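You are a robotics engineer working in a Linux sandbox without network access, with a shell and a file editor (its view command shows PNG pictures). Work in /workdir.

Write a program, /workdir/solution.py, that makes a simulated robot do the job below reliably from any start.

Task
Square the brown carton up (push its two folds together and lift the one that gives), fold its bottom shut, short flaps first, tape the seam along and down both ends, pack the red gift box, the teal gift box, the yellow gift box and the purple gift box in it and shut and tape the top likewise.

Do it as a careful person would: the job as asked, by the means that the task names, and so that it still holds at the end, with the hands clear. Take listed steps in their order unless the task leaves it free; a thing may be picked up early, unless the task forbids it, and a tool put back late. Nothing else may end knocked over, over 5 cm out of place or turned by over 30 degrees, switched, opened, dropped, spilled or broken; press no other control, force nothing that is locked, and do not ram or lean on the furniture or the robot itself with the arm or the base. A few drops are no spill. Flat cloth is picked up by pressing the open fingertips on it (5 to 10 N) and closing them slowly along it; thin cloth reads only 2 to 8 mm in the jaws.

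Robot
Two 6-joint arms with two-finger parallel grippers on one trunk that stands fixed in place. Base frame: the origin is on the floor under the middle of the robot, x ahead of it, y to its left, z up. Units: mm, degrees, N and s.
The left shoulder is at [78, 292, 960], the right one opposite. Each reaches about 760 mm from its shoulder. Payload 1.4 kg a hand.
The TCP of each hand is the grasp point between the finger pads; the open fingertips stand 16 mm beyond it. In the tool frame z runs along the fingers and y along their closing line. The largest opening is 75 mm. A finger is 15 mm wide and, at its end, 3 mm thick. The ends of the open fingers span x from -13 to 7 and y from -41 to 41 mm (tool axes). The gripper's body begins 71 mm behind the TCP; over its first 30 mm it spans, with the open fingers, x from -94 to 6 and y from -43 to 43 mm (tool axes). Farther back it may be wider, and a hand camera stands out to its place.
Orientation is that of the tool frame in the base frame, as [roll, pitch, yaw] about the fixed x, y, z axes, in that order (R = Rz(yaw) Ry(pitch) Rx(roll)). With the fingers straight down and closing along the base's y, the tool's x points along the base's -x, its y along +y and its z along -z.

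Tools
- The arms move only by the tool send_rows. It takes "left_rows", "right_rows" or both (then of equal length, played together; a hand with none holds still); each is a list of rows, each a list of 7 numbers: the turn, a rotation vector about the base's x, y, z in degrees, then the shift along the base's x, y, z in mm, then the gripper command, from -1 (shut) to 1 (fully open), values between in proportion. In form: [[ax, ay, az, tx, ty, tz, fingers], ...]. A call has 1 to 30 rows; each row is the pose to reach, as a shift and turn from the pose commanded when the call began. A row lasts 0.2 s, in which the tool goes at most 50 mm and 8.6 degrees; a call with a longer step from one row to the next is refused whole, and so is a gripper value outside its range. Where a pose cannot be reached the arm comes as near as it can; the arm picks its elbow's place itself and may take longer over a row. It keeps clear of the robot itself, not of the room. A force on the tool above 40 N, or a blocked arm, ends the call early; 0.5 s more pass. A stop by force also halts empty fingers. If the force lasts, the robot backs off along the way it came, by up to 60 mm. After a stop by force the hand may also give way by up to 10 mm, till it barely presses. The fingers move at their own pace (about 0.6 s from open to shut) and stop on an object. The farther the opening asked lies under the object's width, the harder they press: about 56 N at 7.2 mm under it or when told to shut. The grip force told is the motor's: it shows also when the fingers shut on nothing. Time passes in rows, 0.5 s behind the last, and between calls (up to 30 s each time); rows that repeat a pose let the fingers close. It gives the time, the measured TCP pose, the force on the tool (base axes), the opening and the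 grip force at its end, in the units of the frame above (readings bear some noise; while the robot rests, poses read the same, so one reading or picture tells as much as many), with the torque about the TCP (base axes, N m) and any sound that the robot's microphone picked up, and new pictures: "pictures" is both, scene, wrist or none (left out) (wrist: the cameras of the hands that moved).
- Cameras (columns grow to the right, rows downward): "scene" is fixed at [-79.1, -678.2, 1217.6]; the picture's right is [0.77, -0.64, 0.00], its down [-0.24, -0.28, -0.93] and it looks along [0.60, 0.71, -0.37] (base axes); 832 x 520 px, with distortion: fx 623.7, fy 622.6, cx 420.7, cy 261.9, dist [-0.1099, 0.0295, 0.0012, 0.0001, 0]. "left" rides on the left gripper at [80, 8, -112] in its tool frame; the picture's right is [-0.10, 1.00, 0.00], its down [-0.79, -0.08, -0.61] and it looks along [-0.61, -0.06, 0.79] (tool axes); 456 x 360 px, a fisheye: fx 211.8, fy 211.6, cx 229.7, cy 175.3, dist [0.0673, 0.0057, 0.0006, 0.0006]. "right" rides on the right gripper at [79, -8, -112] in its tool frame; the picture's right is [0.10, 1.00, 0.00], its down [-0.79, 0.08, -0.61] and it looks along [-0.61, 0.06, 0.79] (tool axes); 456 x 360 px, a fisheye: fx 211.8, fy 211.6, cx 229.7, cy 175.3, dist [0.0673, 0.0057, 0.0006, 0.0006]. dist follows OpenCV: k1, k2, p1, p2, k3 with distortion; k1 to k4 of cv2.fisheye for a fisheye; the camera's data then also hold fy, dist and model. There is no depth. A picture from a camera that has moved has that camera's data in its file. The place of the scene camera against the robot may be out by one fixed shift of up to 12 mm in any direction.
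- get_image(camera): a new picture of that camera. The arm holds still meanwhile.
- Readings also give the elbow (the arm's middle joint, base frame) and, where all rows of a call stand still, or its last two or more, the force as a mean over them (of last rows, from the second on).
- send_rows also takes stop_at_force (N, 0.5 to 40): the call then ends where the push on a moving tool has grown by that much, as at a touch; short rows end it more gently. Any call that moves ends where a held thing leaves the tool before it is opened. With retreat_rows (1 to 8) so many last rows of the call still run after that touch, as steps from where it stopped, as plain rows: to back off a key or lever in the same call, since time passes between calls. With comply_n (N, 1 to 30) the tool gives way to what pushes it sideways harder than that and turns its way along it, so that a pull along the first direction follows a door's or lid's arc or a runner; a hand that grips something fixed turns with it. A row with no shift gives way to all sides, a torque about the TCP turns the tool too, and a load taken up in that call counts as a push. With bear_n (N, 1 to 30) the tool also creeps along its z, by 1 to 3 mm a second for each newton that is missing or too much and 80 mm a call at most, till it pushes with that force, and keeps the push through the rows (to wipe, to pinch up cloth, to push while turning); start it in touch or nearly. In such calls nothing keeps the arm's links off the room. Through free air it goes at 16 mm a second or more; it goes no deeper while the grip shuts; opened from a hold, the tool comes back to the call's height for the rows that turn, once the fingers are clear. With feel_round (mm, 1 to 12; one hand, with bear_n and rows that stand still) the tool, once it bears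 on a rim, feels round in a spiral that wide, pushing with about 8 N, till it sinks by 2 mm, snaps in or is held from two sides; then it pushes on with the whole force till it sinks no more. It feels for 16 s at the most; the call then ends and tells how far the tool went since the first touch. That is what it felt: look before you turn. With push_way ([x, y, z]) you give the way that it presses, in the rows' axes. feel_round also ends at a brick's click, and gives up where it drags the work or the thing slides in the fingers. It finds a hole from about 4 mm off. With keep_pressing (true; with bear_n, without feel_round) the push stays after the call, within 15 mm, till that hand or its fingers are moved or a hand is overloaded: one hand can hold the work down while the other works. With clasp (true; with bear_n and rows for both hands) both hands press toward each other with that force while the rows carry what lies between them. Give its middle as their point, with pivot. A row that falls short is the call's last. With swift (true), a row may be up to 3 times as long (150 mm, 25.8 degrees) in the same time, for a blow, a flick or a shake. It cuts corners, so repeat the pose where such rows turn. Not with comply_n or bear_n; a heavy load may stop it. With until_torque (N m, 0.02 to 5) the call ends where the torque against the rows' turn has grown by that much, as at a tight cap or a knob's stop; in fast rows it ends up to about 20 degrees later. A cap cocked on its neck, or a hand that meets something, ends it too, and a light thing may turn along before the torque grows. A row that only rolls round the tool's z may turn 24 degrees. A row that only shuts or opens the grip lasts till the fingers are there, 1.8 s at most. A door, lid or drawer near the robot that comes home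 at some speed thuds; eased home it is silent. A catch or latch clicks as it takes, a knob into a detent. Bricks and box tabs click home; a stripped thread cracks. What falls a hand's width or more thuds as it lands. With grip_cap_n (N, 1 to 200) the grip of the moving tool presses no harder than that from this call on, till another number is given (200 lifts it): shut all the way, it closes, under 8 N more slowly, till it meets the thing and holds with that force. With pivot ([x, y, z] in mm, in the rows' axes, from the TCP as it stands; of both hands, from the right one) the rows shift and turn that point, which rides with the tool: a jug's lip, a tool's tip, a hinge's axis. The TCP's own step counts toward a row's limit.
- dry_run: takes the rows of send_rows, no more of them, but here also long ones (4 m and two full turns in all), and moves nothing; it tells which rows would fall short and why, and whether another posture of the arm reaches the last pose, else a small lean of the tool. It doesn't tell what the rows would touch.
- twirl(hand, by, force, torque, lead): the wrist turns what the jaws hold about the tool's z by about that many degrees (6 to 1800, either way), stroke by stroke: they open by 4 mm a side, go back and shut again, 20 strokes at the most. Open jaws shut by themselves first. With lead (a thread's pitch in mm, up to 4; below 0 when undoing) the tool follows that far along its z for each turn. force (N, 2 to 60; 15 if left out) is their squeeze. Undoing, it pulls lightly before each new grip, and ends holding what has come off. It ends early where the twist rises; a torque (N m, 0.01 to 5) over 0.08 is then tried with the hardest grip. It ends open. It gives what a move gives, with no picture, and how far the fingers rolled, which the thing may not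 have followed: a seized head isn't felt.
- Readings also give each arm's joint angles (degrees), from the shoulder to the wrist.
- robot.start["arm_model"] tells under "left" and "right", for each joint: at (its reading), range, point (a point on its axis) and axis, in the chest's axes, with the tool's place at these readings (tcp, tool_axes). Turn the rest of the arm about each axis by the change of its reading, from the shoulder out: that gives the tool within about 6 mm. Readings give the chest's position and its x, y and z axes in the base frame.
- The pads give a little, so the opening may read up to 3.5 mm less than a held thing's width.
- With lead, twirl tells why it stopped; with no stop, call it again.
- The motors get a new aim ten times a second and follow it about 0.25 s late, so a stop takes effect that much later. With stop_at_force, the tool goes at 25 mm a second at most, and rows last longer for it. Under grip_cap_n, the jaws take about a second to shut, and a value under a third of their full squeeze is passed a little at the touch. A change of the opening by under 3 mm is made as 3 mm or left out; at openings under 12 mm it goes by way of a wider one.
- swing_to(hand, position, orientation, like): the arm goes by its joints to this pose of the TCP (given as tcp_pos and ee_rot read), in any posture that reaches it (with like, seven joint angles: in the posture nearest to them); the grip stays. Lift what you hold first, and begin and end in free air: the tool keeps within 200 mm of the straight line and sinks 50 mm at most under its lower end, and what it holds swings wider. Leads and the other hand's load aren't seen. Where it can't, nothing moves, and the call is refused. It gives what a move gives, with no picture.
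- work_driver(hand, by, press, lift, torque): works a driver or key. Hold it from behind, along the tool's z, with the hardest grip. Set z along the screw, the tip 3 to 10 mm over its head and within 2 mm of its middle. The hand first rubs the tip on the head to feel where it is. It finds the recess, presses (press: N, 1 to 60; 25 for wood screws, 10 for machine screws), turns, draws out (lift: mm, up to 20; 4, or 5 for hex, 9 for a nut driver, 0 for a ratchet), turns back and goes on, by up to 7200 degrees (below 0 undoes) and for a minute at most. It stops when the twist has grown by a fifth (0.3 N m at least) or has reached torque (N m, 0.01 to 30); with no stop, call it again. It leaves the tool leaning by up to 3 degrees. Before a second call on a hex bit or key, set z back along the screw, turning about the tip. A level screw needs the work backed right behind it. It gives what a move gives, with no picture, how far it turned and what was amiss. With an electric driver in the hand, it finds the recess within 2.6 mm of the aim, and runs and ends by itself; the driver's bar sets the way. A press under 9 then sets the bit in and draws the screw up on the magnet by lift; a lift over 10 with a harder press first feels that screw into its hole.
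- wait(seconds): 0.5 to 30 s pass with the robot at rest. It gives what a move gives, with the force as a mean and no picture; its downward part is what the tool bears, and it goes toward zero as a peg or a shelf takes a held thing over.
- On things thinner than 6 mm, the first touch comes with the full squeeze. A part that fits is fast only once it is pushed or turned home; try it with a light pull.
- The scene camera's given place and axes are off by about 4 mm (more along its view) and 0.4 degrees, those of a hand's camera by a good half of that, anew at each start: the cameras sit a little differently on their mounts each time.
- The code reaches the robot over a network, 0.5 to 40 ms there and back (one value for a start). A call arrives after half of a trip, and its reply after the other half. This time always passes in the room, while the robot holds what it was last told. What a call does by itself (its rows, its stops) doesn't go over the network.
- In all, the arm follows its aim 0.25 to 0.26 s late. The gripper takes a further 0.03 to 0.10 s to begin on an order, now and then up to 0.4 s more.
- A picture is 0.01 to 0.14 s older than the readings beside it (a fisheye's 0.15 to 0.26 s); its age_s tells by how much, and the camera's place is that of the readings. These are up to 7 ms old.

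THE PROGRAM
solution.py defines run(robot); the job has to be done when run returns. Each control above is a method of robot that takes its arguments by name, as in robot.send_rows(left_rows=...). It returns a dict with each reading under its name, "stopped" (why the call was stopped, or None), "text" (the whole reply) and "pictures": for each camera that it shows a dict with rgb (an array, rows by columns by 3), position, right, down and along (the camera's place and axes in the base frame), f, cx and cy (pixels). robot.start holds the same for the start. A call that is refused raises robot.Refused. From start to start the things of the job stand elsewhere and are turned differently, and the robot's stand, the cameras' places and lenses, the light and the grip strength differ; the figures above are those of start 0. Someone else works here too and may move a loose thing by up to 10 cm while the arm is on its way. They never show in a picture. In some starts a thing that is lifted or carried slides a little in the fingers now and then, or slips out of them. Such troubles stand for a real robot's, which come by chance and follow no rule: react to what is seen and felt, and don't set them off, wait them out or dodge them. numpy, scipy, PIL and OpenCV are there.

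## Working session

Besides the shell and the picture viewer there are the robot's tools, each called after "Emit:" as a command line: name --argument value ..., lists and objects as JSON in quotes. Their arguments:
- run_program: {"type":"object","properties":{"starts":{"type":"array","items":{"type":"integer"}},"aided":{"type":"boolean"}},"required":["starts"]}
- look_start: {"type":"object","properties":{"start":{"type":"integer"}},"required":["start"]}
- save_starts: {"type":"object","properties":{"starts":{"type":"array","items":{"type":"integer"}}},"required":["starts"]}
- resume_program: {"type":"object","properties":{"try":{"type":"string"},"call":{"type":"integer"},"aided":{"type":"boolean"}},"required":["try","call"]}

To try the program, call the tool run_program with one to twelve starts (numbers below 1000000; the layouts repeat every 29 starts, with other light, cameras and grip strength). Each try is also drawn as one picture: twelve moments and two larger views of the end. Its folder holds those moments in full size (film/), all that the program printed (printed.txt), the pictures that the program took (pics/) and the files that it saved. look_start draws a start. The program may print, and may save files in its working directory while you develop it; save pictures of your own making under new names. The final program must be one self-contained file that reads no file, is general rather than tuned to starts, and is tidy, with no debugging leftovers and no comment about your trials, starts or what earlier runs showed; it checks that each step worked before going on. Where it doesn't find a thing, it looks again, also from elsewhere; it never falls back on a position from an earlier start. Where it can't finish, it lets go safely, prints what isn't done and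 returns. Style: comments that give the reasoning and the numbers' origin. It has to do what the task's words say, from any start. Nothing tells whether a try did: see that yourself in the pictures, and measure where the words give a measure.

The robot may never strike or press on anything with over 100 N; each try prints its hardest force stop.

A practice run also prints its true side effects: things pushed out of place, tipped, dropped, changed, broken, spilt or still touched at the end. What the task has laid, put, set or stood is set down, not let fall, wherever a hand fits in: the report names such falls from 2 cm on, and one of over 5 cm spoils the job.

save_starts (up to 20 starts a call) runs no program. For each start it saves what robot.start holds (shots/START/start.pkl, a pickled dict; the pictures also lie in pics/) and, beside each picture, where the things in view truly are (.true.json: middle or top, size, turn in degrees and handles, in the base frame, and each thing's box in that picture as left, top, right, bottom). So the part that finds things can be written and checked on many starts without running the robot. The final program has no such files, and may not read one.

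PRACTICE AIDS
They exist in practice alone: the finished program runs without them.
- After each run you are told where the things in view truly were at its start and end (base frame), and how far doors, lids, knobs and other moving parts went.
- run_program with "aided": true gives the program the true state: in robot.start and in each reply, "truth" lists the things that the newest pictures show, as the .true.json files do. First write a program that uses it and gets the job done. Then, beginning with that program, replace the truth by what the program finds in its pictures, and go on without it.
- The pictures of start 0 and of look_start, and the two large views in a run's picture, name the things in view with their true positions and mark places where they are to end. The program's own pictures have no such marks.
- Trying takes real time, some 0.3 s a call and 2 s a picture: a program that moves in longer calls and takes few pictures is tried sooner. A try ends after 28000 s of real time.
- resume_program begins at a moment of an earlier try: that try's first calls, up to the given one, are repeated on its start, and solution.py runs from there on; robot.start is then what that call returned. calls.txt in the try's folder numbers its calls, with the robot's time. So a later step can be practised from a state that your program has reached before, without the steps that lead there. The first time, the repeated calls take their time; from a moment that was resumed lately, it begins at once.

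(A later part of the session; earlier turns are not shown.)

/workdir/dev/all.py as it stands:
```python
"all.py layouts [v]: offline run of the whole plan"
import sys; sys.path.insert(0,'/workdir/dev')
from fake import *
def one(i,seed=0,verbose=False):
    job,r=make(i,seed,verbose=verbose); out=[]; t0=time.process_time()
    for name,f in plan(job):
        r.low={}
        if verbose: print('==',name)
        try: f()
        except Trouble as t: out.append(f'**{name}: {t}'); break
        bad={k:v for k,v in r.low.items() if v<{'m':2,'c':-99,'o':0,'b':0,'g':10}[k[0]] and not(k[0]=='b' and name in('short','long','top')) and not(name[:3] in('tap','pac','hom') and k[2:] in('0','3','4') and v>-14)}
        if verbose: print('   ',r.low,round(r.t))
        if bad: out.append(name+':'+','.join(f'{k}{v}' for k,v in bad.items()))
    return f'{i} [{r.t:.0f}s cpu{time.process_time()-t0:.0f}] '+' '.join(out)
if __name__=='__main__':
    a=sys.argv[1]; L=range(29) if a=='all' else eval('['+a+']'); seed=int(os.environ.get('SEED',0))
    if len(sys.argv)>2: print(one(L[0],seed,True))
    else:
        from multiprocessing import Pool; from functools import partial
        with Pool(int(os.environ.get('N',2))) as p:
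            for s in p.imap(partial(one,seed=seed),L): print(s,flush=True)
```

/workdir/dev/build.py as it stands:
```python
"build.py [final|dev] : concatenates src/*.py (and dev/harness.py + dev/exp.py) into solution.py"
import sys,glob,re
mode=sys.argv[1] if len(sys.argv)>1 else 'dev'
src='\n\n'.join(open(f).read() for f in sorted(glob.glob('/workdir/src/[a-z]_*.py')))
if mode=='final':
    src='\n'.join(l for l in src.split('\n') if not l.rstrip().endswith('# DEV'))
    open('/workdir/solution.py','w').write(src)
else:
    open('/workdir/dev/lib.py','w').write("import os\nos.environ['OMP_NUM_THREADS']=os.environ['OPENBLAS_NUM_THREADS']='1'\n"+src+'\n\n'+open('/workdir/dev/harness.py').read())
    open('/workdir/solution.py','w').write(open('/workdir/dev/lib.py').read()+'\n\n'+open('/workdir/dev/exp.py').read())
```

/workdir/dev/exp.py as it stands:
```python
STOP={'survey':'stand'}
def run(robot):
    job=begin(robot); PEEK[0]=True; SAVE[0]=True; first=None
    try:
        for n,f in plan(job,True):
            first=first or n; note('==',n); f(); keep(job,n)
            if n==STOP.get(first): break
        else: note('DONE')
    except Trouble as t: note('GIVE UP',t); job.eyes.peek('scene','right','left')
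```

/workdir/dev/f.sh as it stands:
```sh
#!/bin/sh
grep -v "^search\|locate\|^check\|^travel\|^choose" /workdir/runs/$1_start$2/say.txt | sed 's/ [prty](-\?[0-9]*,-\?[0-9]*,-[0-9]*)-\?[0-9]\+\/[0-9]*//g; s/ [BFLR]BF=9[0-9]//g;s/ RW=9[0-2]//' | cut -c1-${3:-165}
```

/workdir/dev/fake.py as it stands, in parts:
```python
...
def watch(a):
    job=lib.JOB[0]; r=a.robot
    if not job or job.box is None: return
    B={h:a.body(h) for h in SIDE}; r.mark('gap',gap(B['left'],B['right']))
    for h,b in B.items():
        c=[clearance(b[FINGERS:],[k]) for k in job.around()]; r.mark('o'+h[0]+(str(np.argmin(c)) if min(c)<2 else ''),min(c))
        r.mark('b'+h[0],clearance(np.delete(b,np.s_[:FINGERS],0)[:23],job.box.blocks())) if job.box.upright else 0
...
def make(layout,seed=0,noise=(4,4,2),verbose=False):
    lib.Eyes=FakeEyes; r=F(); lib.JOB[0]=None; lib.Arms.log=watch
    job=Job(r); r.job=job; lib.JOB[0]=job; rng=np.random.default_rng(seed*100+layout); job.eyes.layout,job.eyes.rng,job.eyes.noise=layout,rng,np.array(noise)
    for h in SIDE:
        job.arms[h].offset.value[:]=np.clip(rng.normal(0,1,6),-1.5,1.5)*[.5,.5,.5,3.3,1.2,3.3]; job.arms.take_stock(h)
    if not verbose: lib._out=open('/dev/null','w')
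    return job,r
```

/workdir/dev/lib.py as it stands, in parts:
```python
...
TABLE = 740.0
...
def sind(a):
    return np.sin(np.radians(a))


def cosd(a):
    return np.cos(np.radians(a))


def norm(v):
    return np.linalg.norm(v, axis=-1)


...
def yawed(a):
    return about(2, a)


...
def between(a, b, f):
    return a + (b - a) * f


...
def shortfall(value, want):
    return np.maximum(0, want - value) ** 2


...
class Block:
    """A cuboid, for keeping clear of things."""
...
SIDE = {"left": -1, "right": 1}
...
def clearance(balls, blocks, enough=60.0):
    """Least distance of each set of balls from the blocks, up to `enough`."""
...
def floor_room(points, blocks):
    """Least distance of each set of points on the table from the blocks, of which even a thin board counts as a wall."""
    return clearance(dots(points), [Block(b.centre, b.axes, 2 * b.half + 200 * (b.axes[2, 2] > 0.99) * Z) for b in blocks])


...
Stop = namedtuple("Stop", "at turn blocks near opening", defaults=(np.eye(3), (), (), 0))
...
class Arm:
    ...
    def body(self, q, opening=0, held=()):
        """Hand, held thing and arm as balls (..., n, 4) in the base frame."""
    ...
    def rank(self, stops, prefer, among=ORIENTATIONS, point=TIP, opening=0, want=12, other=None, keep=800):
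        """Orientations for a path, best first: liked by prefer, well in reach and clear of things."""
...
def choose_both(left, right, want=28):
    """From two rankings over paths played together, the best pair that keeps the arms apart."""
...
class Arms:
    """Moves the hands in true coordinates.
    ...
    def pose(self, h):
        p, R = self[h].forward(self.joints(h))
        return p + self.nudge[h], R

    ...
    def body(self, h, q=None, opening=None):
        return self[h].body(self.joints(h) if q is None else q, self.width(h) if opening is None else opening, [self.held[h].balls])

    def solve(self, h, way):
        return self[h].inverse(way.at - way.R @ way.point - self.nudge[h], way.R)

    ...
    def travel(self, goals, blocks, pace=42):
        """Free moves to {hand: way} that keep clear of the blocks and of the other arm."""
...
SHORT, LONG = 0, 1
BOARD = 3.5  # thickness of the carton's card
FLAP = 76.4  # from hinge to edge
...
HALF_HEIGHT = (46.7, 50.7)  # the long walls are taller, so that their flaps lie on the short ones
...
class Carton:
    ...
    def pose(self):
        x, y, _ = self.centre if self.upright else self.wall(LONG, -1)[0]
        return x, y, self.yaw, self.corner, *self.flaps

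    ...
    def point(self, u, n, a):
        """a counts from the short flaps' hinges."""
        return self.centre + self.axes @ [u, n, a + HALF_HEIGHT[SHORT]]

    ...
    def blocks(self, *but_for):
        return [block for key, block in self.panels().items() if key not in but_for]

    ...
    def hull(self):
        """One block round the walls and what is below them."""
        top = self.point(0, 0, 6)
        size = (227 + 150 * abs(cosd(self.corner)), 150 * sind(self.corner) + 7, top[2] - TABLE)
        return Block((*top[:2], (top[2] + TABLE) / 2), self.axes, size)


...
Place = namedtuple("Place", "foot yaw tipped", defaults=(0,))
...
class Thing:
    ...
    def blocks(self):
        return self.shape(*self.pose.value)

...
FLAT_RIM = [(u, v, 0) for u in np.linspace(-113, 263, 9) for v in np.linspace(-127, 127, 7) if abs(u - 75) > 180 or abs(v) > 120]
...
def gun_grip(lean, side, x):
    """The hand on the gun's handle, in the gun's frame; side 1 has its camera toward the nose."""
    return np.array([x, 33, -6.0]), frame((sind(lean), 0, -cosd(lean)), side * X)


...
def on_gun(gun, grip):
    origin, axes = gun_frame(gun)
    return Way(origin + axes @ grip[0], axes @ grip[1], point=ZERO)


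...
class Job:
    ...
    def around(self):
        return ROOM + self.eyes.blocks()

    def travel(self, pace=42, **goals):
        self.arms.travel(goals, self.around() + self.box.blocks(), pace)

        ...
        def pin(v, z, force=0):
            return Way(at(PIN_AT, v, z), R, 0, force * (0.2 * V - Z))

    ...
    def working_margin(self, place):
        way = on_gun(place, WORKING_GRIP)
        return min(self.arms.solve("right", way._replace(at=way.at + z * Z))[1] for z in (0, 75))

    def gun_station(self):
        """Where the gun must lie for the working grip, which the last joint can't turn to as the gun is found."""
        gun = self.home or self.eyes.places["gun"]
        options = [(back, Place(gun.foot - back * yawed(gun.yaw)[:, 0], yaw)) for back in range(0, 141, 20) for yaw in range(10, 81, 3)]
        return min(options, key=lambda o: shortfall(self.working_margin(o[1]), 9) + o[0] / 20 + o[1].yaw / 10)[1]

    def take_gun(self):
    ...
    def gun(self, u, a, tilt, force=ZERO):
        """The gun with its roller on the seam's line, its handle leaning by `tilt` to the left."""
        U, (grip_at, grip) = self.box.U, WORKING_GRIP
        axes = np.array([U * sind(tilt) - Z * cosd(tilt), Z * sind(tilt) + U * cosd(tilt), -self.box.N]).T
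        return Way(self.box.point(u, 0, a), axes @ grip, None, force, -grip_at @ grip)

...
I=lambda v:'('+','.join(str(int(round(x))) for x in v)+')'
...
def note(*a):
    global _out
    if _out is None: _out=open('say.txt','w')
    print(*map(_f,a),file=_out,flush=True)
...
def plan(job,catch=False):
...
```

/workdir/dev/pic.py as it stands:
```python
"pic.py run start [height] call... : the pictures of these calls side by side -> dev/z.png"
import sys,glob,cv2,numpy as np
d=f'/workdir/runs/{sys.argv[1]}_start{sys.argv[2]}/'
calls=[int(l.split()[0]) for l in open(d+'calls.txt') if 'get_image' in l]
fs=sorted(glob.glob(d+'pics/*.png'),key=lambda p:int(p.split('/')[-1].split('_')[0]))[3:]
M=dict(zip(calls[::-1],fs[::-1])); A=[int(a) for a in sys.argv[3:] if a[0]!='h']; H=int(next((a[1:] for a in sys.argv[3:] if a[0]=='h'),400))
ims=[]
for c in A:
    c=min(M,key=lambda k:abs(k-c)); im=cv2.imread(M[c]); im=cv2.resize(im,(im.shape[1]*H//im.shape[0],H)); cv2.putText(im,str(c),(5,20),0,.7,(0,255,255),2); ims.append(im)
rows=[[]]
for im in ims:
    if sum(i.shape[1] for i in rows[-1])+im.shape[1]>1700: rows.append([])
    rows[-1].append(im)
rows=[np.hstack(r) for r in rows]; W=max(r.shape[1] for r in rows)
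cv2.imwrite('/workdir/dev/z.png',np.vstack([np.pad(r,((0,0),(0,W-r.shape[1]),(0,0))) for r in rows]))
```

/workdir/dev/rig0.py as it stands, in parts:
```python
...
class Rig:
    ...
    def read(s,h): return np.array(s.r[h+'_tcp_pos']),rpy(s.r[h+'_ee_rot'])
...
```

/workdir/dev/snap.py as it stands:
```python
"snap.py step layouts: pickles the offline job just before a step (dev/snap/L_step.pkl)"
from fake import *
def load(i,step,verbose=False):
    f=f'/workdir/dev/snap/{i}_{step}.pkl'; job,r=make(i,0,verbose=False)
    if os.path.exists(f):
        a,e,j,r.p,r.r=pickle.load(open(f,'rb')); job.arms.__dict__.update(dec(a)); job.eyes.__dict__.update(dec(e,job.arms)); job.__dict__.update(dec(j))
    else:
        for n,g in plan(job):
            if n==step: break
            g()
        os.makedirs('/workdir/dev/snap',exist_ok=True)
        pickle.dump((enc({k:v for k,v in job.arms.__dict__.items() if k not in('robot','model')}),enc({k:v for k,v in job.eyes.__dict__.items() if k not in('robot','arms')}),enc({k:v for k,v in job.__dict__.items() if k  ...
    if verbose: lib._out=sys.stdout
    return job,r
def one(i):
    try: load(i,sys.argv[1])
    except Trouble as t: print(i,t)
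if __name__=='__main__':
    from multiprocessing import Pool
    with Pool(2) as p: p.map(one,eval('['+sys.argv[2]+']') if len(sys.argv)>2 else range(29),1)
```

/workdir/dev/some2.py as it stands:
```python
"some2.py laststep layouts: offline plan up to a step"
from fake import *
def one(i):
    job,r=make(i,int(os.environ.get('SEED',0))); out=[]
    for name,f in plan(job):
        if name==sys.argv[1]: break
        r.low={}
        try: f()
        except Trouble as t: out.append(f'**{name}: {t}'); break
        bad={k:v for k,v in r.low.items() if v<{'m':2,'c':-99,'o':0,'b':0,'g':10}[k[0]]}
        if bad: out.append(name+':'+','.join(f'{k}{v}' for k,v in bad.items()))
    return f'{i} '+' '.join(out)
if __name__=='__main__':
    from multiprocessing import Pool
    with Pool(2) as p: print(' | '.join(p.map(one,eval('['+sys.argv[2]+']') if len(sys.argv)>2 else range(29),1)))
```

```bash
cd /workdir; for s in 79 85 99 88 89 77; do echo "## $s: $(grep "^lie\|^LOOK\|^== \|^ledge\|TROUBLE" runs/081_start$s/say.txt | sed 's/^LOOK \([0-9]*\) \[ *\([^ ]*\) *\([^ ]*\) *\([^ ]*\) *\([^ ]*\).*/L\1(\2,\3,\4,\5)/; s/  */ /g' | tr '\n' ' ' | cut -c1-900)"; done; dev/f.sh 081 85 | sed -n '/== open2/,/== stand/p' | cut -c1-140 | tail -32
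```

```text
## 79: == survey == open lie 26483.3 0.2 [ 460. -110. -76.] L92(470.7,-119.5,-76.3,2.1) lie 13.8 0.0 [ 470. -115. -80.] ledge 1.5 L95(473.2,-118.7,-76.5,8.4) == open2 lie 11.5 0.0 [ 470. -115. -80.] ledge 2.6 L93(473.3,-115.6,-76.8,72.2) == stand L90(437.1,-155.4,-53.1,70.3) 
## 85: == survey == open lie 3327.4 0.0 [ 470. -145. -92.] L88(475.6,-149.,-93.5,2.1) lie 0.2 0.2 [ 475.6 -149. -93.5] ledge 1.0 L84(478.4,-146.7,-93.5,12.5) == open2 lie 0.4 0.4 [ 478.4 -146.7 -93.5] ledge 5.8 L41(458.1,-0.7,175.1,2.6) L90(314.9,-71.4,-95.3,61.1) == stand TROUBLE no way to turn the carton up L82(317.9,-71.1,-95.4,61.3) 
## 99: == survey == open lie 4342.0 79.1 [ 460. -170. -92.] L88(457.9,-173.3,-93.4,2.1) lie 227.0 79.1 [ 460. -170. -92.] L88(458.,-173.1,-93.3,2.1) lie 205.2 79.1 [ 460. -170. -92.] L87(458.4,-170.8,-92.4,2.1) ledge 0.1 L77(461.3,-169.1,-92.,11.5) == open2 lie 85.7 79.1 [ 460. -170. -92.] ledge 0.3 L83(467.2,-171.1,-91.2,54.) == stand L85(449.4,-225.7,-54.3,52.) 
## 88: == survey == open lie 1907.3 0.0 [ 510. -135. -92.] L94(517.2,-139.5,-93.9,2.1) lie 0.0 0.0 [ 517.2 -139.5 -93.9] ledge 0.1 L87(519.9,-139.9,-93.5,11.6) == open2 lie 0.0 0.0 [ 519.9 -139.9 -93.5] ledge -0.4 L90(520.4,-138.,-93.7,74.7) == stand L91(437.6,-155.2,-53.2,70.9) 
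## 89: == survey == open lie 1812.8 0.0 [ 490. -125. -84.] L91(493.1,-127.7,-84.3,2.1) lie 3.0 0.0 [ 490. -125. -84.] ledge 1.3 L90(497.1,-127.9,-84.4,13.) == open2 lie 12.7 0.0 [ 490. -125. -84.] ledge 2.0 L90(497.6,-125.7,-84.6,75.8) == stand L88(437.3,-153.1,-52.3,70.5) 
## 77: == survey == open lie 1102.6 0.1 [460. -70. -96.] L92(465.9,-80.4,-97.7,2.1) lie 372.8 0.1 [460. -70. -96.] L90(459.1,-68.8,-95.7,2.1) lie 1.6 0.1 [460. -70. -96.] ledge -0.1 L85(462.9,-66.7,-95.1,12.3) == open2 lie 0.0 0.0 [462.9 -66.7 -95.1] ledge 4.6 L81(454.3,-140.9,-94.7,58.2) == stand L87(441.2,-160.7,-53.2,62.9) 
      (485,-111,810)y-93 RW=119 t0
96 194s r(127,90,14) e(-10,9,0) F(1,-1,0) o75  
97 197s l(-57,28,99) e(-1,-6,4) F(-1,1,1) o0 r(174,126,22) e(-3,-3,-1) F(1,1,0) o75  
98 204s l(-380,173,208) e(0,0,0) F(0,0,0) o75 r(196,90,25) e(236,-84,-163) F(1,1,0) o75  
99 207s r(-39,173,186) e(1,-1,-2) F(0,0,0) o75  
LOOK 41 [458.1  -0.7 175.1   2.6   0.    0.    0.    0. ] lying
   err [ 67.9 114.7 -62.6] 90.0 corner 61.3
103 214s  
107 218s l(-298,178,192) e(-1,0,0) F(0,0,-1) o75 r(211,175,172) e(2,2,0) F(0,-1,0) o75  
109 220s l(-288,158,-111) e(-2,4,2) F(1,-2,-2) o75  
111 222s l(-322,171,-49) e(0,3,2) F(0,-1,0) o75  
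113 226s l(-70,169,-22) e(-1,5,-1) F(-4,-1,4) o75  
115 234s l(56,357,73) e(19,254,-35) F(0,0,1) o75  
116 237s l(39,110,105) e(2,7,-3) F(0,0,0) o75  
118 242s l(-242,150,3) e(2,3,1) F(-1,-1,1) o75  
120 245s l(-352,160,-88) e(-2,0,-1) F(0,0,0) o75  
122 247s l(-326,228,115) e(3,2,0) F(-2,0,1) o75  
124 251s l(-482,168,227) e(2,-1,2) F(0,1,0) o75 r(189,185,141) e(4,0,1) F(0,0,0) o75  
126 254s r(288,175,105) e(0,0,2) F(0,-1,-1) o75  
128 256s l(-482,169,225) e(2,0,0) F(0,0,0) o75 r(294,112,-54) e(-1,-1,-3) F(0,1,0) o75  
130 261s r(-74,167,-72) e(3,2,0) F(-1,0,-1) o75  
132 264s r(-165,186,75) e(4,-4,-2) F(0,1,2) o75  
134 270s r(-69,134,164) e(-1,-1,2) F(0,0,0) o75  
135 271s  
137 274s r(-92,118,15) e(1,2,-2) F(0,0,1) o75  
139 278s r(216,143,-102) e(-1,2,1) F(1,2,-5) o75  
141 284s l(-378,173,210) e(2,0,2) F(0,1,0) o75 r(-38,174,190) e(2,1,2) F(0,0,0) o75  
LOOK 90 [314.9 -71.4 -95.3  61.1  -0.7   2.3   3.2  -0.4] lying
   err [-3.9  1.5 -0.3] -0.4 corner 61.2
143 295s  
=== KEPT open2 at call 143
== stand
```

```bash
cd /workdir; for s in 85 77 88; do dev/f.sh 081 $s | sed -n '/== open2/,/^LOOK/p' | cut -c1-130 | tail -n +5 | head -22; done; python3 dev/pic.py 081 85 h400 95 100 101
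```

```text
83 152s l(-55,18,93) e(1,4,-2) F(0,-1,-1) o0 r(202,27,14) e(3,3,1) F(-1,-1,0) o75  
84 153s l(-56,12,94) e(-1,-1,-1) F(0,0,-1) o0 r(197,22,15) e(-1,-2,2) F(0,0,0) o75  
85 154s r(199,23,13) e(0,0,-1) F(0,0,0) o75  
86 156s l(-53,-9,102) e(2,3,0) F(0,-1,-1) o0 r(200,-7,12) e(1,2,-1) F(-1,-2,0) o75  
87 158s l(-56,-12,90) e(-1,-2,2) F(0,-1,0) o0 r(199,-18,12) e(1,-2,-1) F(0,-2,0) o75  
88 160s l(-55,-11,91) e(0,-1,3) F(0,-1,-1) o0 r(199,-18,13) e(0,-2,-1) F(0,-2,0) o75  
89 162s l(-56,-11,69) e(-1,-1,-1) F(0,0,0) o0  
90 167s l(-51,-11,65) e(4,6,-1) F(1,-11,-3) o0 L75/12  
ledge 5.8
91 170s r(165,-18,21) e(-13,-2,7) F(-2,-1,0) o75  
92 173s r(152,53,16) e(-2,-7,2) F(0,3,0) o75  
93 180s r(-39,110,13) e(2,5,0) F(-2,-2,0) o75  
94 189s  
      (485,-111,810)y-93 RW=119 t0
96 194s r(127,90,14) e(-10,9,0) F(1,-1,0) o75  
97 197s l(-57,28,99) e(-1,-6,4) F(-1,1,1) o0 r(174,126,22) e(-3,-3,-1) F(1,1,0) o75  
98 204s l(-380,173,208) e(0,0,0) F(0,0,0) o75 r(196,90,25) e(236,-84,-163) F(1,1,0) o75  
99 207s r(-39,173,186) e(1,-1,-2) F(0,0,0) o75  
LOOK 41 [458.1  -0.7 175.1   2.6   0.    0.    0.    0. ] lying
96 169s l(-54,17,94) e(1,3,-1) F(0,-1,-1) o0 r(200,26,14) e(1,2,1) F(0,-1,0) o74  
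97 170s l(-56,14,95) e(-1,0,0) F(0,-1,-1) o0  
98 172s l(-55,-11,101) e(0,1,-1) F(0,-1,-1) o0 r(199,-8,13) e(0,0,0) F(-1,-1,0) o74  
99 174s l(-55,-11,92) e(0,-1,3) F(1,-2,-1) o0 r(200,-19,15) e(2,-3,2) F(0,-1,0) o74  
100 176s l(-56,-11,71) e(0,-1,2) F(1,-2,-1) o0  
101 180s l(-51,-11,67) e(4,5,1) F(1,-13,-4) o0 L63/10  
ledge 4.6
102 183s r(163,-17,20) e(-15,-1,7) F(0,0,0) o74  
103 187s r(155,55,14) e(1,-5,0) F(0,3,0) o75  
104 192s r(-38,112,15) e(-1,4,1) F(-2,-1,0) o74  
105 202s  
      (472,-32,810)y-95 RW=117 t0
107 206s r(133,87,13) e(-4,6,0) F(0,-1,0) o74  
108 209s l(-56,30,98) e(0,-4,2) F(0,1,1) o0 r(176,125,25) e(-1,-4,2) F(1,2,0) o74  
109 217s l(-318,127,190) e(-22,-48,-6) F(0,1,0) o75 r(200,90,29) e(157,-84,-137) F(1,2,0) o74  
110 219s l(-296,172,196) e(0,-2,0) F(0,2,0) o75  
111 221s r(44,172,166) e(1,-2,0) F(0,2,0) o74  
LOOK 81 [ 454.3 -140.9  -94.7   58.2   -0.1   -1.8   -1.1    0.3] lying
81 147s l(-56,18,95) e(0,4,0) F(0,0,-1) o0 r(200,26,11) e(2,1,-3) F(-1,-1,0) o75  
82 148s l(-57,13,96) e(-1,-2,1) F(0,0,0) o0 r(197,23,14) e(-2,-2,1) F(0,0,0) o75  
83 149s l(-54,14,95) e(1,-1,0) F(0,0,0) o0  
84 150s l(-54,-8,101) e(1,2,0) F(0,0,0) o0 r(199,-3,12) e(0,4,-1) F(0,-1,0) o75  
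85 153s l(-56,-10,91) e(0,-1,2) F(0,-1,-1) o0 r(200,-15,15) e(1,0,2) F(0,-3,0) o75  
86 155s l(-55,-9,69) e(0,0,0) F(0,-1,0) o0  
87 159s l(-53,-16,67) e(2,0,1) F(0,-9,-2) o0  
ledge -0.4
88 162s r(165,-15,18) e(-13,0,4) F(-2,-2,0) o75  
89 166s r(155,54,15) e(1,-7,2) F(0,3,0) o75  
90 172s r(-38,111,13) e(3,4,0) F(-2,-2,0) o75  
91 182s  
      (522,-98,806)y-94 RW=123 t0
93 186s r(134,88,12) e(-3,5,-1) F(0,0,0) o75  
94 189s l(-56,29,97) e(-1,-6,2) F(1,1,0) o0 r(173,127,24) e(-4,-3,1) F(1,2,0) o75  
95 196s l(-370,173,247) e(1,-1,-2) F(0,1,0) o75 r(194,88,28) e(226,-86,-200) F(1,1,0) o75  
96 199s r(-31,171,227) e(0,-3,-1) F(1,2,0) o75  
LOOK 90 [ 520.4 -138.   -93.7   74.7    2.1    1.7   -1.7   -0.1] lying
```

View /workdir/runs/081_start85/film.png

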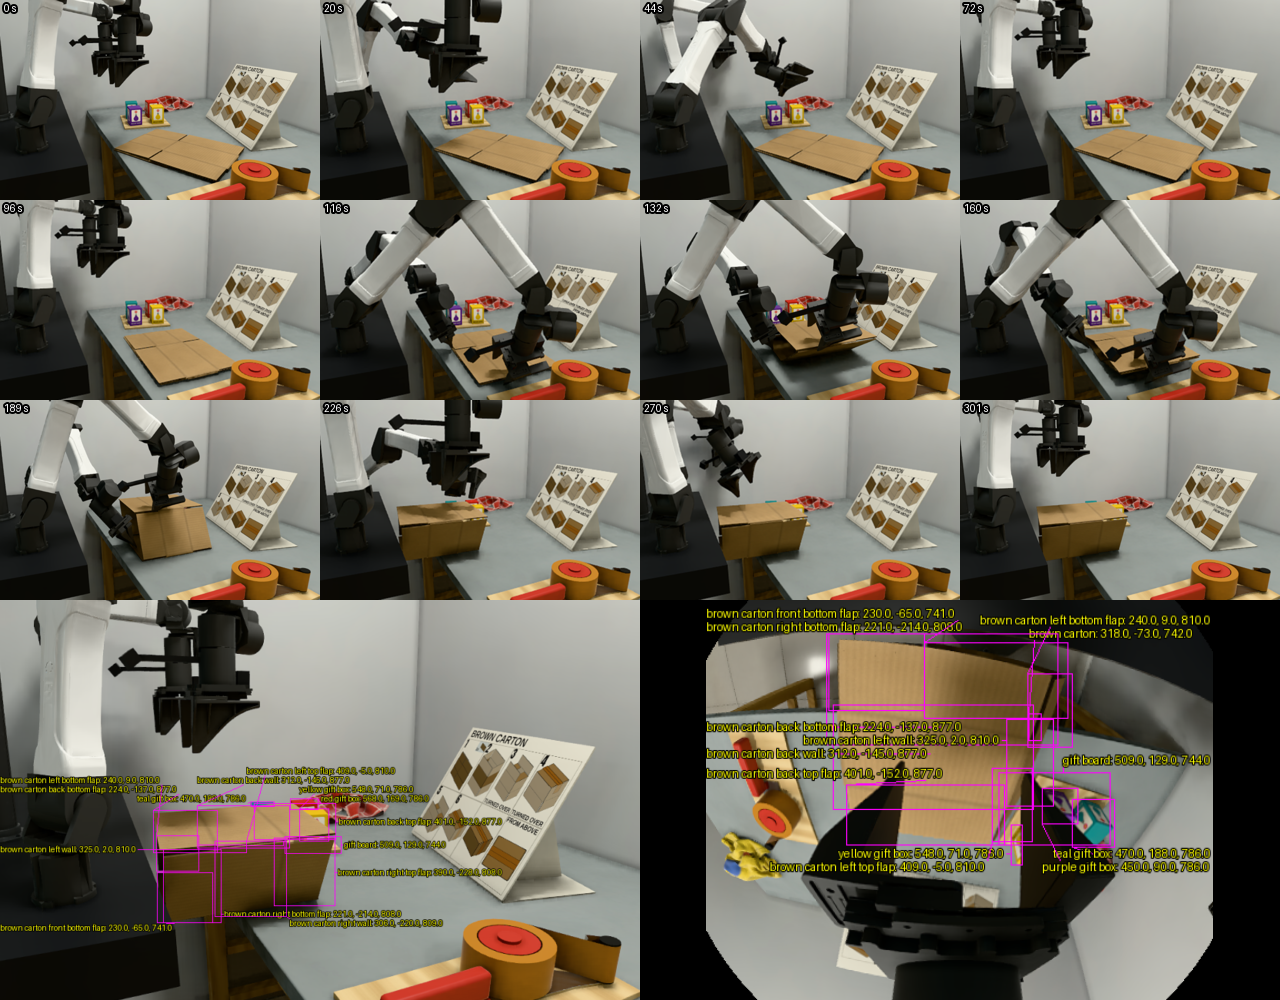

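```bash
cd /workdir; for s in 85 77 88 89 99; do sed -n '/== open2/,/^LOOK/p' runs/081_start$s/say.txt | grep "^travel\|^choose" | tail -2 | cut -c1-140; done; grep KEPT runs/081_start85/say.txt runs/081_start77/say.txt; ls runs/081_start85/film; sed -n '96,100p' runs/081_start85/calls.txt;  sed -n '107,112p' runs/081_start77/calls.txt
```

```text
travel {'right': (603, 24), 'left': (484, 19)}
travel {'left': (1070, 10), 'right': (583, 21)}
travel {'right': (518, 24), 'left': (524, 19)}
travel {'left': (1392, 7), 'right': (494, 35)}
travel {'right': (580, 25), 'left': (623, 20)}
travel {'left': (722, 19), 'right': (564, 21)}
travel {'right': (551, 23), 'left': (636, 17)}
travel {'left': (827, 14), 'right': (541, 24)}
travel {'right': (627, 26), 'left': (585, 20)}
travel {'left': (1237, 6), 'right': (612, 21)}
runs/081_start85/say.txt:=== KEPT survey at call 41
runs/081_start85/say.txt:=== KEPT open at call 79
runs/081_start85/say.txt:=== KEPT open2 at call 143
runs/081_start85/say.txt:=== KEPT stand at call 154
runs/081_start77/say.txt:=== KEPT survey at call 41
runs/081_start77/say.txt:=== KEPT open at call 92
runs/081_start77/say.txt:=== KEPT open2 at call 115
runs/081_start77/say.txt:=== KEPT stand at call 136
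00_0s.png
01_20s.png
02_44s.png
03_72s.png
04_96s.png
05_116s.png
06_132s.png
07_160s.png
08_189s.png
09_226s.png
10_270s.png
11_301s.png
96 193.8 s send_rows
97 197.2 s send_rows
98 204.3 s send_rows
99 206.8 s send_rows
100 206.9 s get_image
107 206.1 s send_rows
108 209.3 s send_rows
109 217.0 s send_rows
110 219.1 s send_rows
111 221.3 s send_rows
112 221.3 s get_image
```

```bash
cd /workdir; cat > dev/ed.py <<'E'
"tiny editing helper: F('f').rep(a,b).save()"
import glob
class F:
    def __init__(s,k): s.p=glob.glob(f'/workdir/src/{k}_*.py')[0] if len(k)==1 else '/workdir/'+k; s.s=open(s.p).read()
    def rep(s,a,b,n=1):
        assert s.s.count(a)==n or (n==0 and a in s.s),(a,s.s.count(a)); s.s=s.s.replace(a,b); return s
    def span(s,a,b,new):
        i=s.s.index(a); j=s.s.index(b,i); s.s=s.s[:i]+new+s.s[j:]; return s
    def save(s): open(s.p,'w').write(s.s)
E
cd dev; python3 - <<'E'
from ed import F
f=F('f')
f.rep("FLAT_RIM = [(u, v, 0) for u in np.linspace(-113, 263, 9) for v in np.linspace(-127, 127, 7) if abs(u - 75) > 180 or abs(v) > 120]",
"FLAT_MIDDLE = np.array([75, 0, 0])\nFLAT_RIM = [(u, v, 0) for u in np.linspace(-113, 263, 15) for v in np.linspace(-127, 127, 11) if abs(u - 75) > 180 or abs(v) > 120]")
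f.span("        # Two fingertips press on it, far enough","        chosen, _ = choose_both(**{h: arms[h].rank([Stop(tip",'''        def on_it(points, f, bow):
            """Where these points of the carton are on its way, which bows out to miss the boards."""
            first, last = (np.array([x, y, TABLE + BOARD]) + yawed(yaw) @ FLAT_MIDDLE for x, y, yaw in places[[0, k]])
            return between(first, last, f) + 4 * f * (1 - f) * bow + (points - FLAT_MIDDLE) @ yawed(between(*places[[0, k], 2], f)).T

        bow = min((np.array([x, y, 0]) for x in (-30, 0, 30) for y in range(-60, 61, 15)), key=lambda bow: norm(bow) / 5
                  + shortfall(floor_room(np.array([on_it(FLAT_RIM, f, bow) for f in (0.2, 0.4, 0.6, 0.8)]), self.eyes.blocks()), 6).sum())

        # Two fingertips press on it, far enough apart to turn it: their pads hold better than the table does.
        tip = lambda h, f: on_it(FLAT_MIDDLE + [SIDE[h] * 145, -70, 2 * BOARD], f, bow)
''')
f.rep("""        self.arms.travel(goals, self.around() + self.box.blocks(), pace)""","""        self.arms.travel(goals, self.around() + (self.box.blocks() if self.box.upright else [self.box.hull()]), pace)""")
f.rep("""for v, z in ((inmost, 0), (-148, 0), (-142, 50))],""","""for v, z in ((inmost, 0), (-148, 0), (-142, 50), out)],""")
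f.rep("""        lean, inmost, above, strict = (45, -116, 6, 0.06) if ajar else (24, -124, 4, 1)
""","""        lean, inmost, above, strict, out = (45, -116, 6, 0.06, (-150, 150)) if ajar else (24, -124, 4, 1, (-142, 50))
""")
f.rep("pin(-146, 8), pin(-142, 50)], \"right\": away[:1] + away})","pin(-146, 8), pin(*out)], \"right\": away[:1] + away})")
f.rep("opened(0.62 * widest if ajar else 12)","opened(0.58 * widest if ajar else 12)")
f.save()
c=F('c')
c.span('    def hull(self):','\n\nGIFTS =','''    def hull(self):
        """One block round the walls and what is below them; if it lies, round its flaps too."""
        top, section = self.point(0, 0, 6), (227 + 150 * abs(cosd(self.corner)), 150 * sind(self.corner) + 7)
        if self.upright:
            return Block((*top[:2], (top[2] + TABLE) / 2), self.axes, (*section, top[2] - TABLE))
        return Block(self.centre, self.axes, (*section, 2 * (HALF_HEIGHT[LONG] + FLAP)))
''').save()
E
cd ..; python3 dev/build.py; cd dev; sed -i 's/^def one(i):/def one(i):\n    pass/' /dev/null; time python3 some2.py square; python3 - <<'E'
from snap import *
import io
for i in (27,19,12,2,21):
    job,r=make(i); buf=io.StringIO(); lib._out=buf
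    for n,f in plan(job):
        if n=='square': break
        note('==',n); f()
    print(i,' '.join(l.replace("travel ","").replace("'","").replace('right: ','r').replace('left: ','l') for l in buf.getvalue().split('\n') if l[:2] in('==','tr')))
E
```

```text
0 open2:gap9 | 1  | 2  | 3  | 4  | 5  | 6  | 7  | 8  | 9  | 10  | 11 survey:mr1 open:mr1 open2:mr1 stand:mr1 | 12  | 13  | 14  | 15  | 16  | 17  | 18  | 19  | 20  | 21 open2:mr0 | 22  | 23  | 24  | 25  | 26  | 27  | 28 
27 == survey {l(145, 24), r(198, 54)} == open {r(493, 37), l(595, 37)} {l(520, 50), r(478, 50)} {r(556, 44), l(580, 37)} {l(580, 35), r(558, 27)} == open2 {r(560, 21), l(543, 14)} {l(507, 22), r(540, 23)} == stand {r(662, 11)} {l(72, 54), r(610, 34)}
19 == survey {l(139, 34), r(226, 54)} == open {r(472, 37), l(525, 37)} {l(531, 44), r(447, 49)} {l(572, 37), r(392, 29)} {l(565, 45), r(383, 49)} {l(566, 37), r(362, 37)} {l(545, 38), r(344, 49)} {r(535, 44), l(461, 37)} {l(461, 34), r(538, 25)} == open2 {r(535, 21), l(605, 14)} {l(498, 23), r(501, 32)} == stand {r(416, 13)} {l(72, 54), r(613, 36)}
12 == survey {l(166, 39), r(240, 54)} == open {r(619, 37), l(615, 34)} {l(664, 30), r(577, 49)} {r(514, 37), l(627, 24)} {l(664, 30), r(513, 49)} {r(518, 37), l(635, 21)} {l(664, 30), r(524, 49)} {r(651, 44), l(624, 37)} {l(624, 34), r(653, 27)} == open2 {r(655, 21), l(602, 14)} {l(527, 24), r(634, 24)} == stand {r(598, 10)} {l(73, 54), r(645, 29)}
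2 == survey {l(144, 32), r(212, 54)} == open {r(446, 37), l(586, 37)} {l(527, 44), r(435, 50)} {r(548, 44), l(575, 37)} {l(575, 33), r(550, 28)} == open2 {r(550, 21), l(538, 14)} {l(512, 29), r(531, 24)} == stand {r(822, 10)} {l(72, 54), r(609, 33)}
21 == survey {l(190, 41), r(237, 54)} == open {r(551, 36), l(648, 21)} {l(564, 48), r(526, 37)} {r(550, 38), l(647, 31)} {l(647, 28), r(552, 28)} == open2 {r(535, 21), l(627, 13)} {l(562, 23), r(520, 28)} == stand {r(645, 15)} {l(73, 54), r(618, 33)}sed: couldn't edit /dev/null: not a regular file

real	1m46.822s
user	3m0.369s
sys	0m22.661s
```

```bash
cd /workdir; rm -rf dev/snap/*; sed -i "s/^STOP=.*/STOP={}/" dev/exp.py; python3 dev/build.py; time timeout 570 python3 dev/all.py 4,7,11,22,0,12,17,18
```

```text
4 [859s cpu36] tape:gap1
7 [856s cpu42] tape:gap3
11 [212s cpu14] survey:mr1 open:mr1 open2:mr1 stand:mr1 square:mr1 short:mr1 long:mr1 **tape: no free way for the hands
22 [871s cpu42] pack1:br-5
0 [848s cpu37] open2:gap9
12 [884s cpu42] 
17 [859s cpu40] 
18 [884s cpu41] 
real	2m51.022s
user	4m15.949s
sys	0m38.667s
```

```bash
cd /workdir/dev; cat > t11.py <<'E'
from snap import *
import traceback
def trace(i,step,pat):
    job,r=load(i,step); old=lib.Arms.log
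    def w(a):
        r.low={}; watch(a)
        bad={k:v for k,v in r.low.items() if pat(k,v)}
        if bad:
            fs=[f for f in traceback.extract_stack() if f.name in vars(Job)]; print(i,bad,fs[-1].name,fs[-1].line[:110])
    lib.Arms.log=w
    for n,f in plan(job):
        if n!=step: break
        try: f()
        except Trouble as t: print(t,[ (x.name,x.line[:90]) for x in traceback.extract_tb(t.__traceback__) if x.name in vars(Job)][-2:]); break
    return job
if __name__=='__main__':
    trace(4,'tape',lambda k,v:k=='gap' and v<10)
    trace(7,'tape',lambda k,v:k=='gap' and v<10)
    j=trace(11,'tape',lambda k,v:False); print(j.eyes.places['gun'],j.home,j.box.pose(),j.arms['right'].offset.value)
    trace(0,'open2',lambda k,v:k=='gap' and v<12)
E
python3 t11.py
```

```text
4 {'gap': 6} tape_on arms.go({"right": gun(*w, -U - 7 * Z)}, pace=8, learn=0.6, free={"right": Z}, slack=22)
4 {'gap': 1} cut arms.go({"left": [left, left._replace(at=left.at + 14 * Z)], "right": [gun(-ON_WALL - 25, -45, 40), gun(-ON_WA
7 {'gap': 3} cut arms.go({"left": [left, left._replace(at=left.at + 14 * Z)], "right": [gun(-ON_WALL - 25, -45, 40), gun(-ON_WA
no free way for the hands [('travel', 'self.arms.travel(goals, self.around() + (self.box.blocks() if self.box.upright else [self.'), ('travel', 'raise Trouble("no free way for the hands")')]
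Place(foot=array([ 636.2, -555.5,  748. ]), yaw=np.float64(8.765113320342115), tipped=0) None (np.float64(428.8762314187811), np.float64(-152.10227178431612), np.float64(-54.20305111127165), np.float64(90.0), np.float64(90.0), np.float64(90.0), np.float64(50.0), np.float64(50.0)) [ 0.3 -0.   0.4 -4.9  1.8 -0.3]
0 {'gap': 9} open_up arms.go({"right": [lift(c) for c in np.linspace(AJAR, widest, 10)]}, pace=12)
0 {'gap': 9} open_up arms.wait(9)  # a crease keeps more of its bend when it is held
```

```bash
cd /workdir/dev; cat > t10.py <<'E'
from snap import *
job,r=load(11,'tape',True); a=job.arms; gun=job.eyes.places['gun']; goal=job.gun_station(); print(gun,goal,job.working_margin(goal))
path = [Place(between(gun.foot, goal.foot, f), between(gun.yaw, goal.yaw, f)) for f in np.linspace(0, 1, 7)]
for lean in (0,8,16,24,32):
    g=gun_grip(lean,-1,-226); w=on_gun(gun,g); print(lean,[round(float(a.solve('right',on_gun(p,g))[1])) for p in path],[(I(a.solve('right',w._replace(at=w.at+z*Z))[0]),round(float(a.solve('right',w._replace(at=w.at+z*Z))[1]))) for z in (0,75)], clearance(a.body('right',a.solve('right',w._replace(at=w.at+75*Z))[0],52),job.around()))
try: job.take_gun()
except Trouble as t:
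    import traceback; print([(x.name,x.line[:70]) for x in traceback.extract_tb(t.__traceback__)])
E
python3 t10.py
```

```text
Place(foot=array([ 636.2, -555.5,  748. ]), yaw=np.float64(8.765113320342115), tipped=0) Place(foot=array([ 517.6, -573.8,  748. ]), yaw=25, tipped=0) 8.927210152281916
0 [-33, -27, -21, -15, -10, -7, 0] [('(-29,86,14,81,91,-38)', -33), ('(-29,79,14,88,91,-38)', -39)] 20.019792556762695
8 [-20, -15, -10, -7, -7, 3, 7] [('(-30,85,14,76,86,-39)', -20), ('(-30,78,14,83,86,-39)', -26)] 22.6090087890625
16 [-7, -7, 1, 5, 8, 11, 14] [('(-32,85,14,70,80,-40)', -7), ('(-32,77,14,78,80,-40)', -14)] 28.06982421875
24 [5, 9, 12, 15, 17, 18, 20] [('(-34,74,37,52,75,-40)', 5), ('(-34,77,14,72,75,-40)', -7)] 37.31888198852539
32 [18, 20, 22, 24, 25, 25, 25] [('(-35,65,57,35,69,-40)', 18), ('(-35,60,48,48,69,-40)', 12)] 38.781654357910156
travel {'left': (267, 26), 'right': (4162, -8)}
[('<module>', 'try: job.take_gun()'), ('take_gun', 'self.slide_gun(self.gun_station())'), ('slide_gun', 'arms.go({"right": [on_gun(p, grip)._replace(force=2.5 * Z) for p in pa'), ('grip_gun', 'self.travel(right=way._replace(at=way.at + 75 * Z, opening=52), left=A'), ('travel', 'self.arms.travel(goals, self.around() + (self.box.blocks() if self.box'), ('travel', 'raise Trouble("no free way for the hands")')]
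```

```bash
cd /workdir; ls; wc -l src/*; cat dev/exp.py
```

```text
dev
pics
runs
shots
solution.py
src
start0
   318 src/a_geometry.py
   273 src/b_motion.py
   140 src/c_things.py
   301 src/d_vision.py
   281 src/e_eyes.py
   979 src/f_steps.py
  2292 total
STOP={}
def run(robot):
    job=begin(robot); PEEK[0]=True; SAVE[0]=True; first=None
    try:
        for n,f in plan(job,True):
            first=first or n; note('==',n); f(); keep(job,n)
            if n==STOP.get(first): break
        else: note('DONE')
    except Trouble as t: note('GIVE UP',t); job.eyes.peek('scene','right','left')
```

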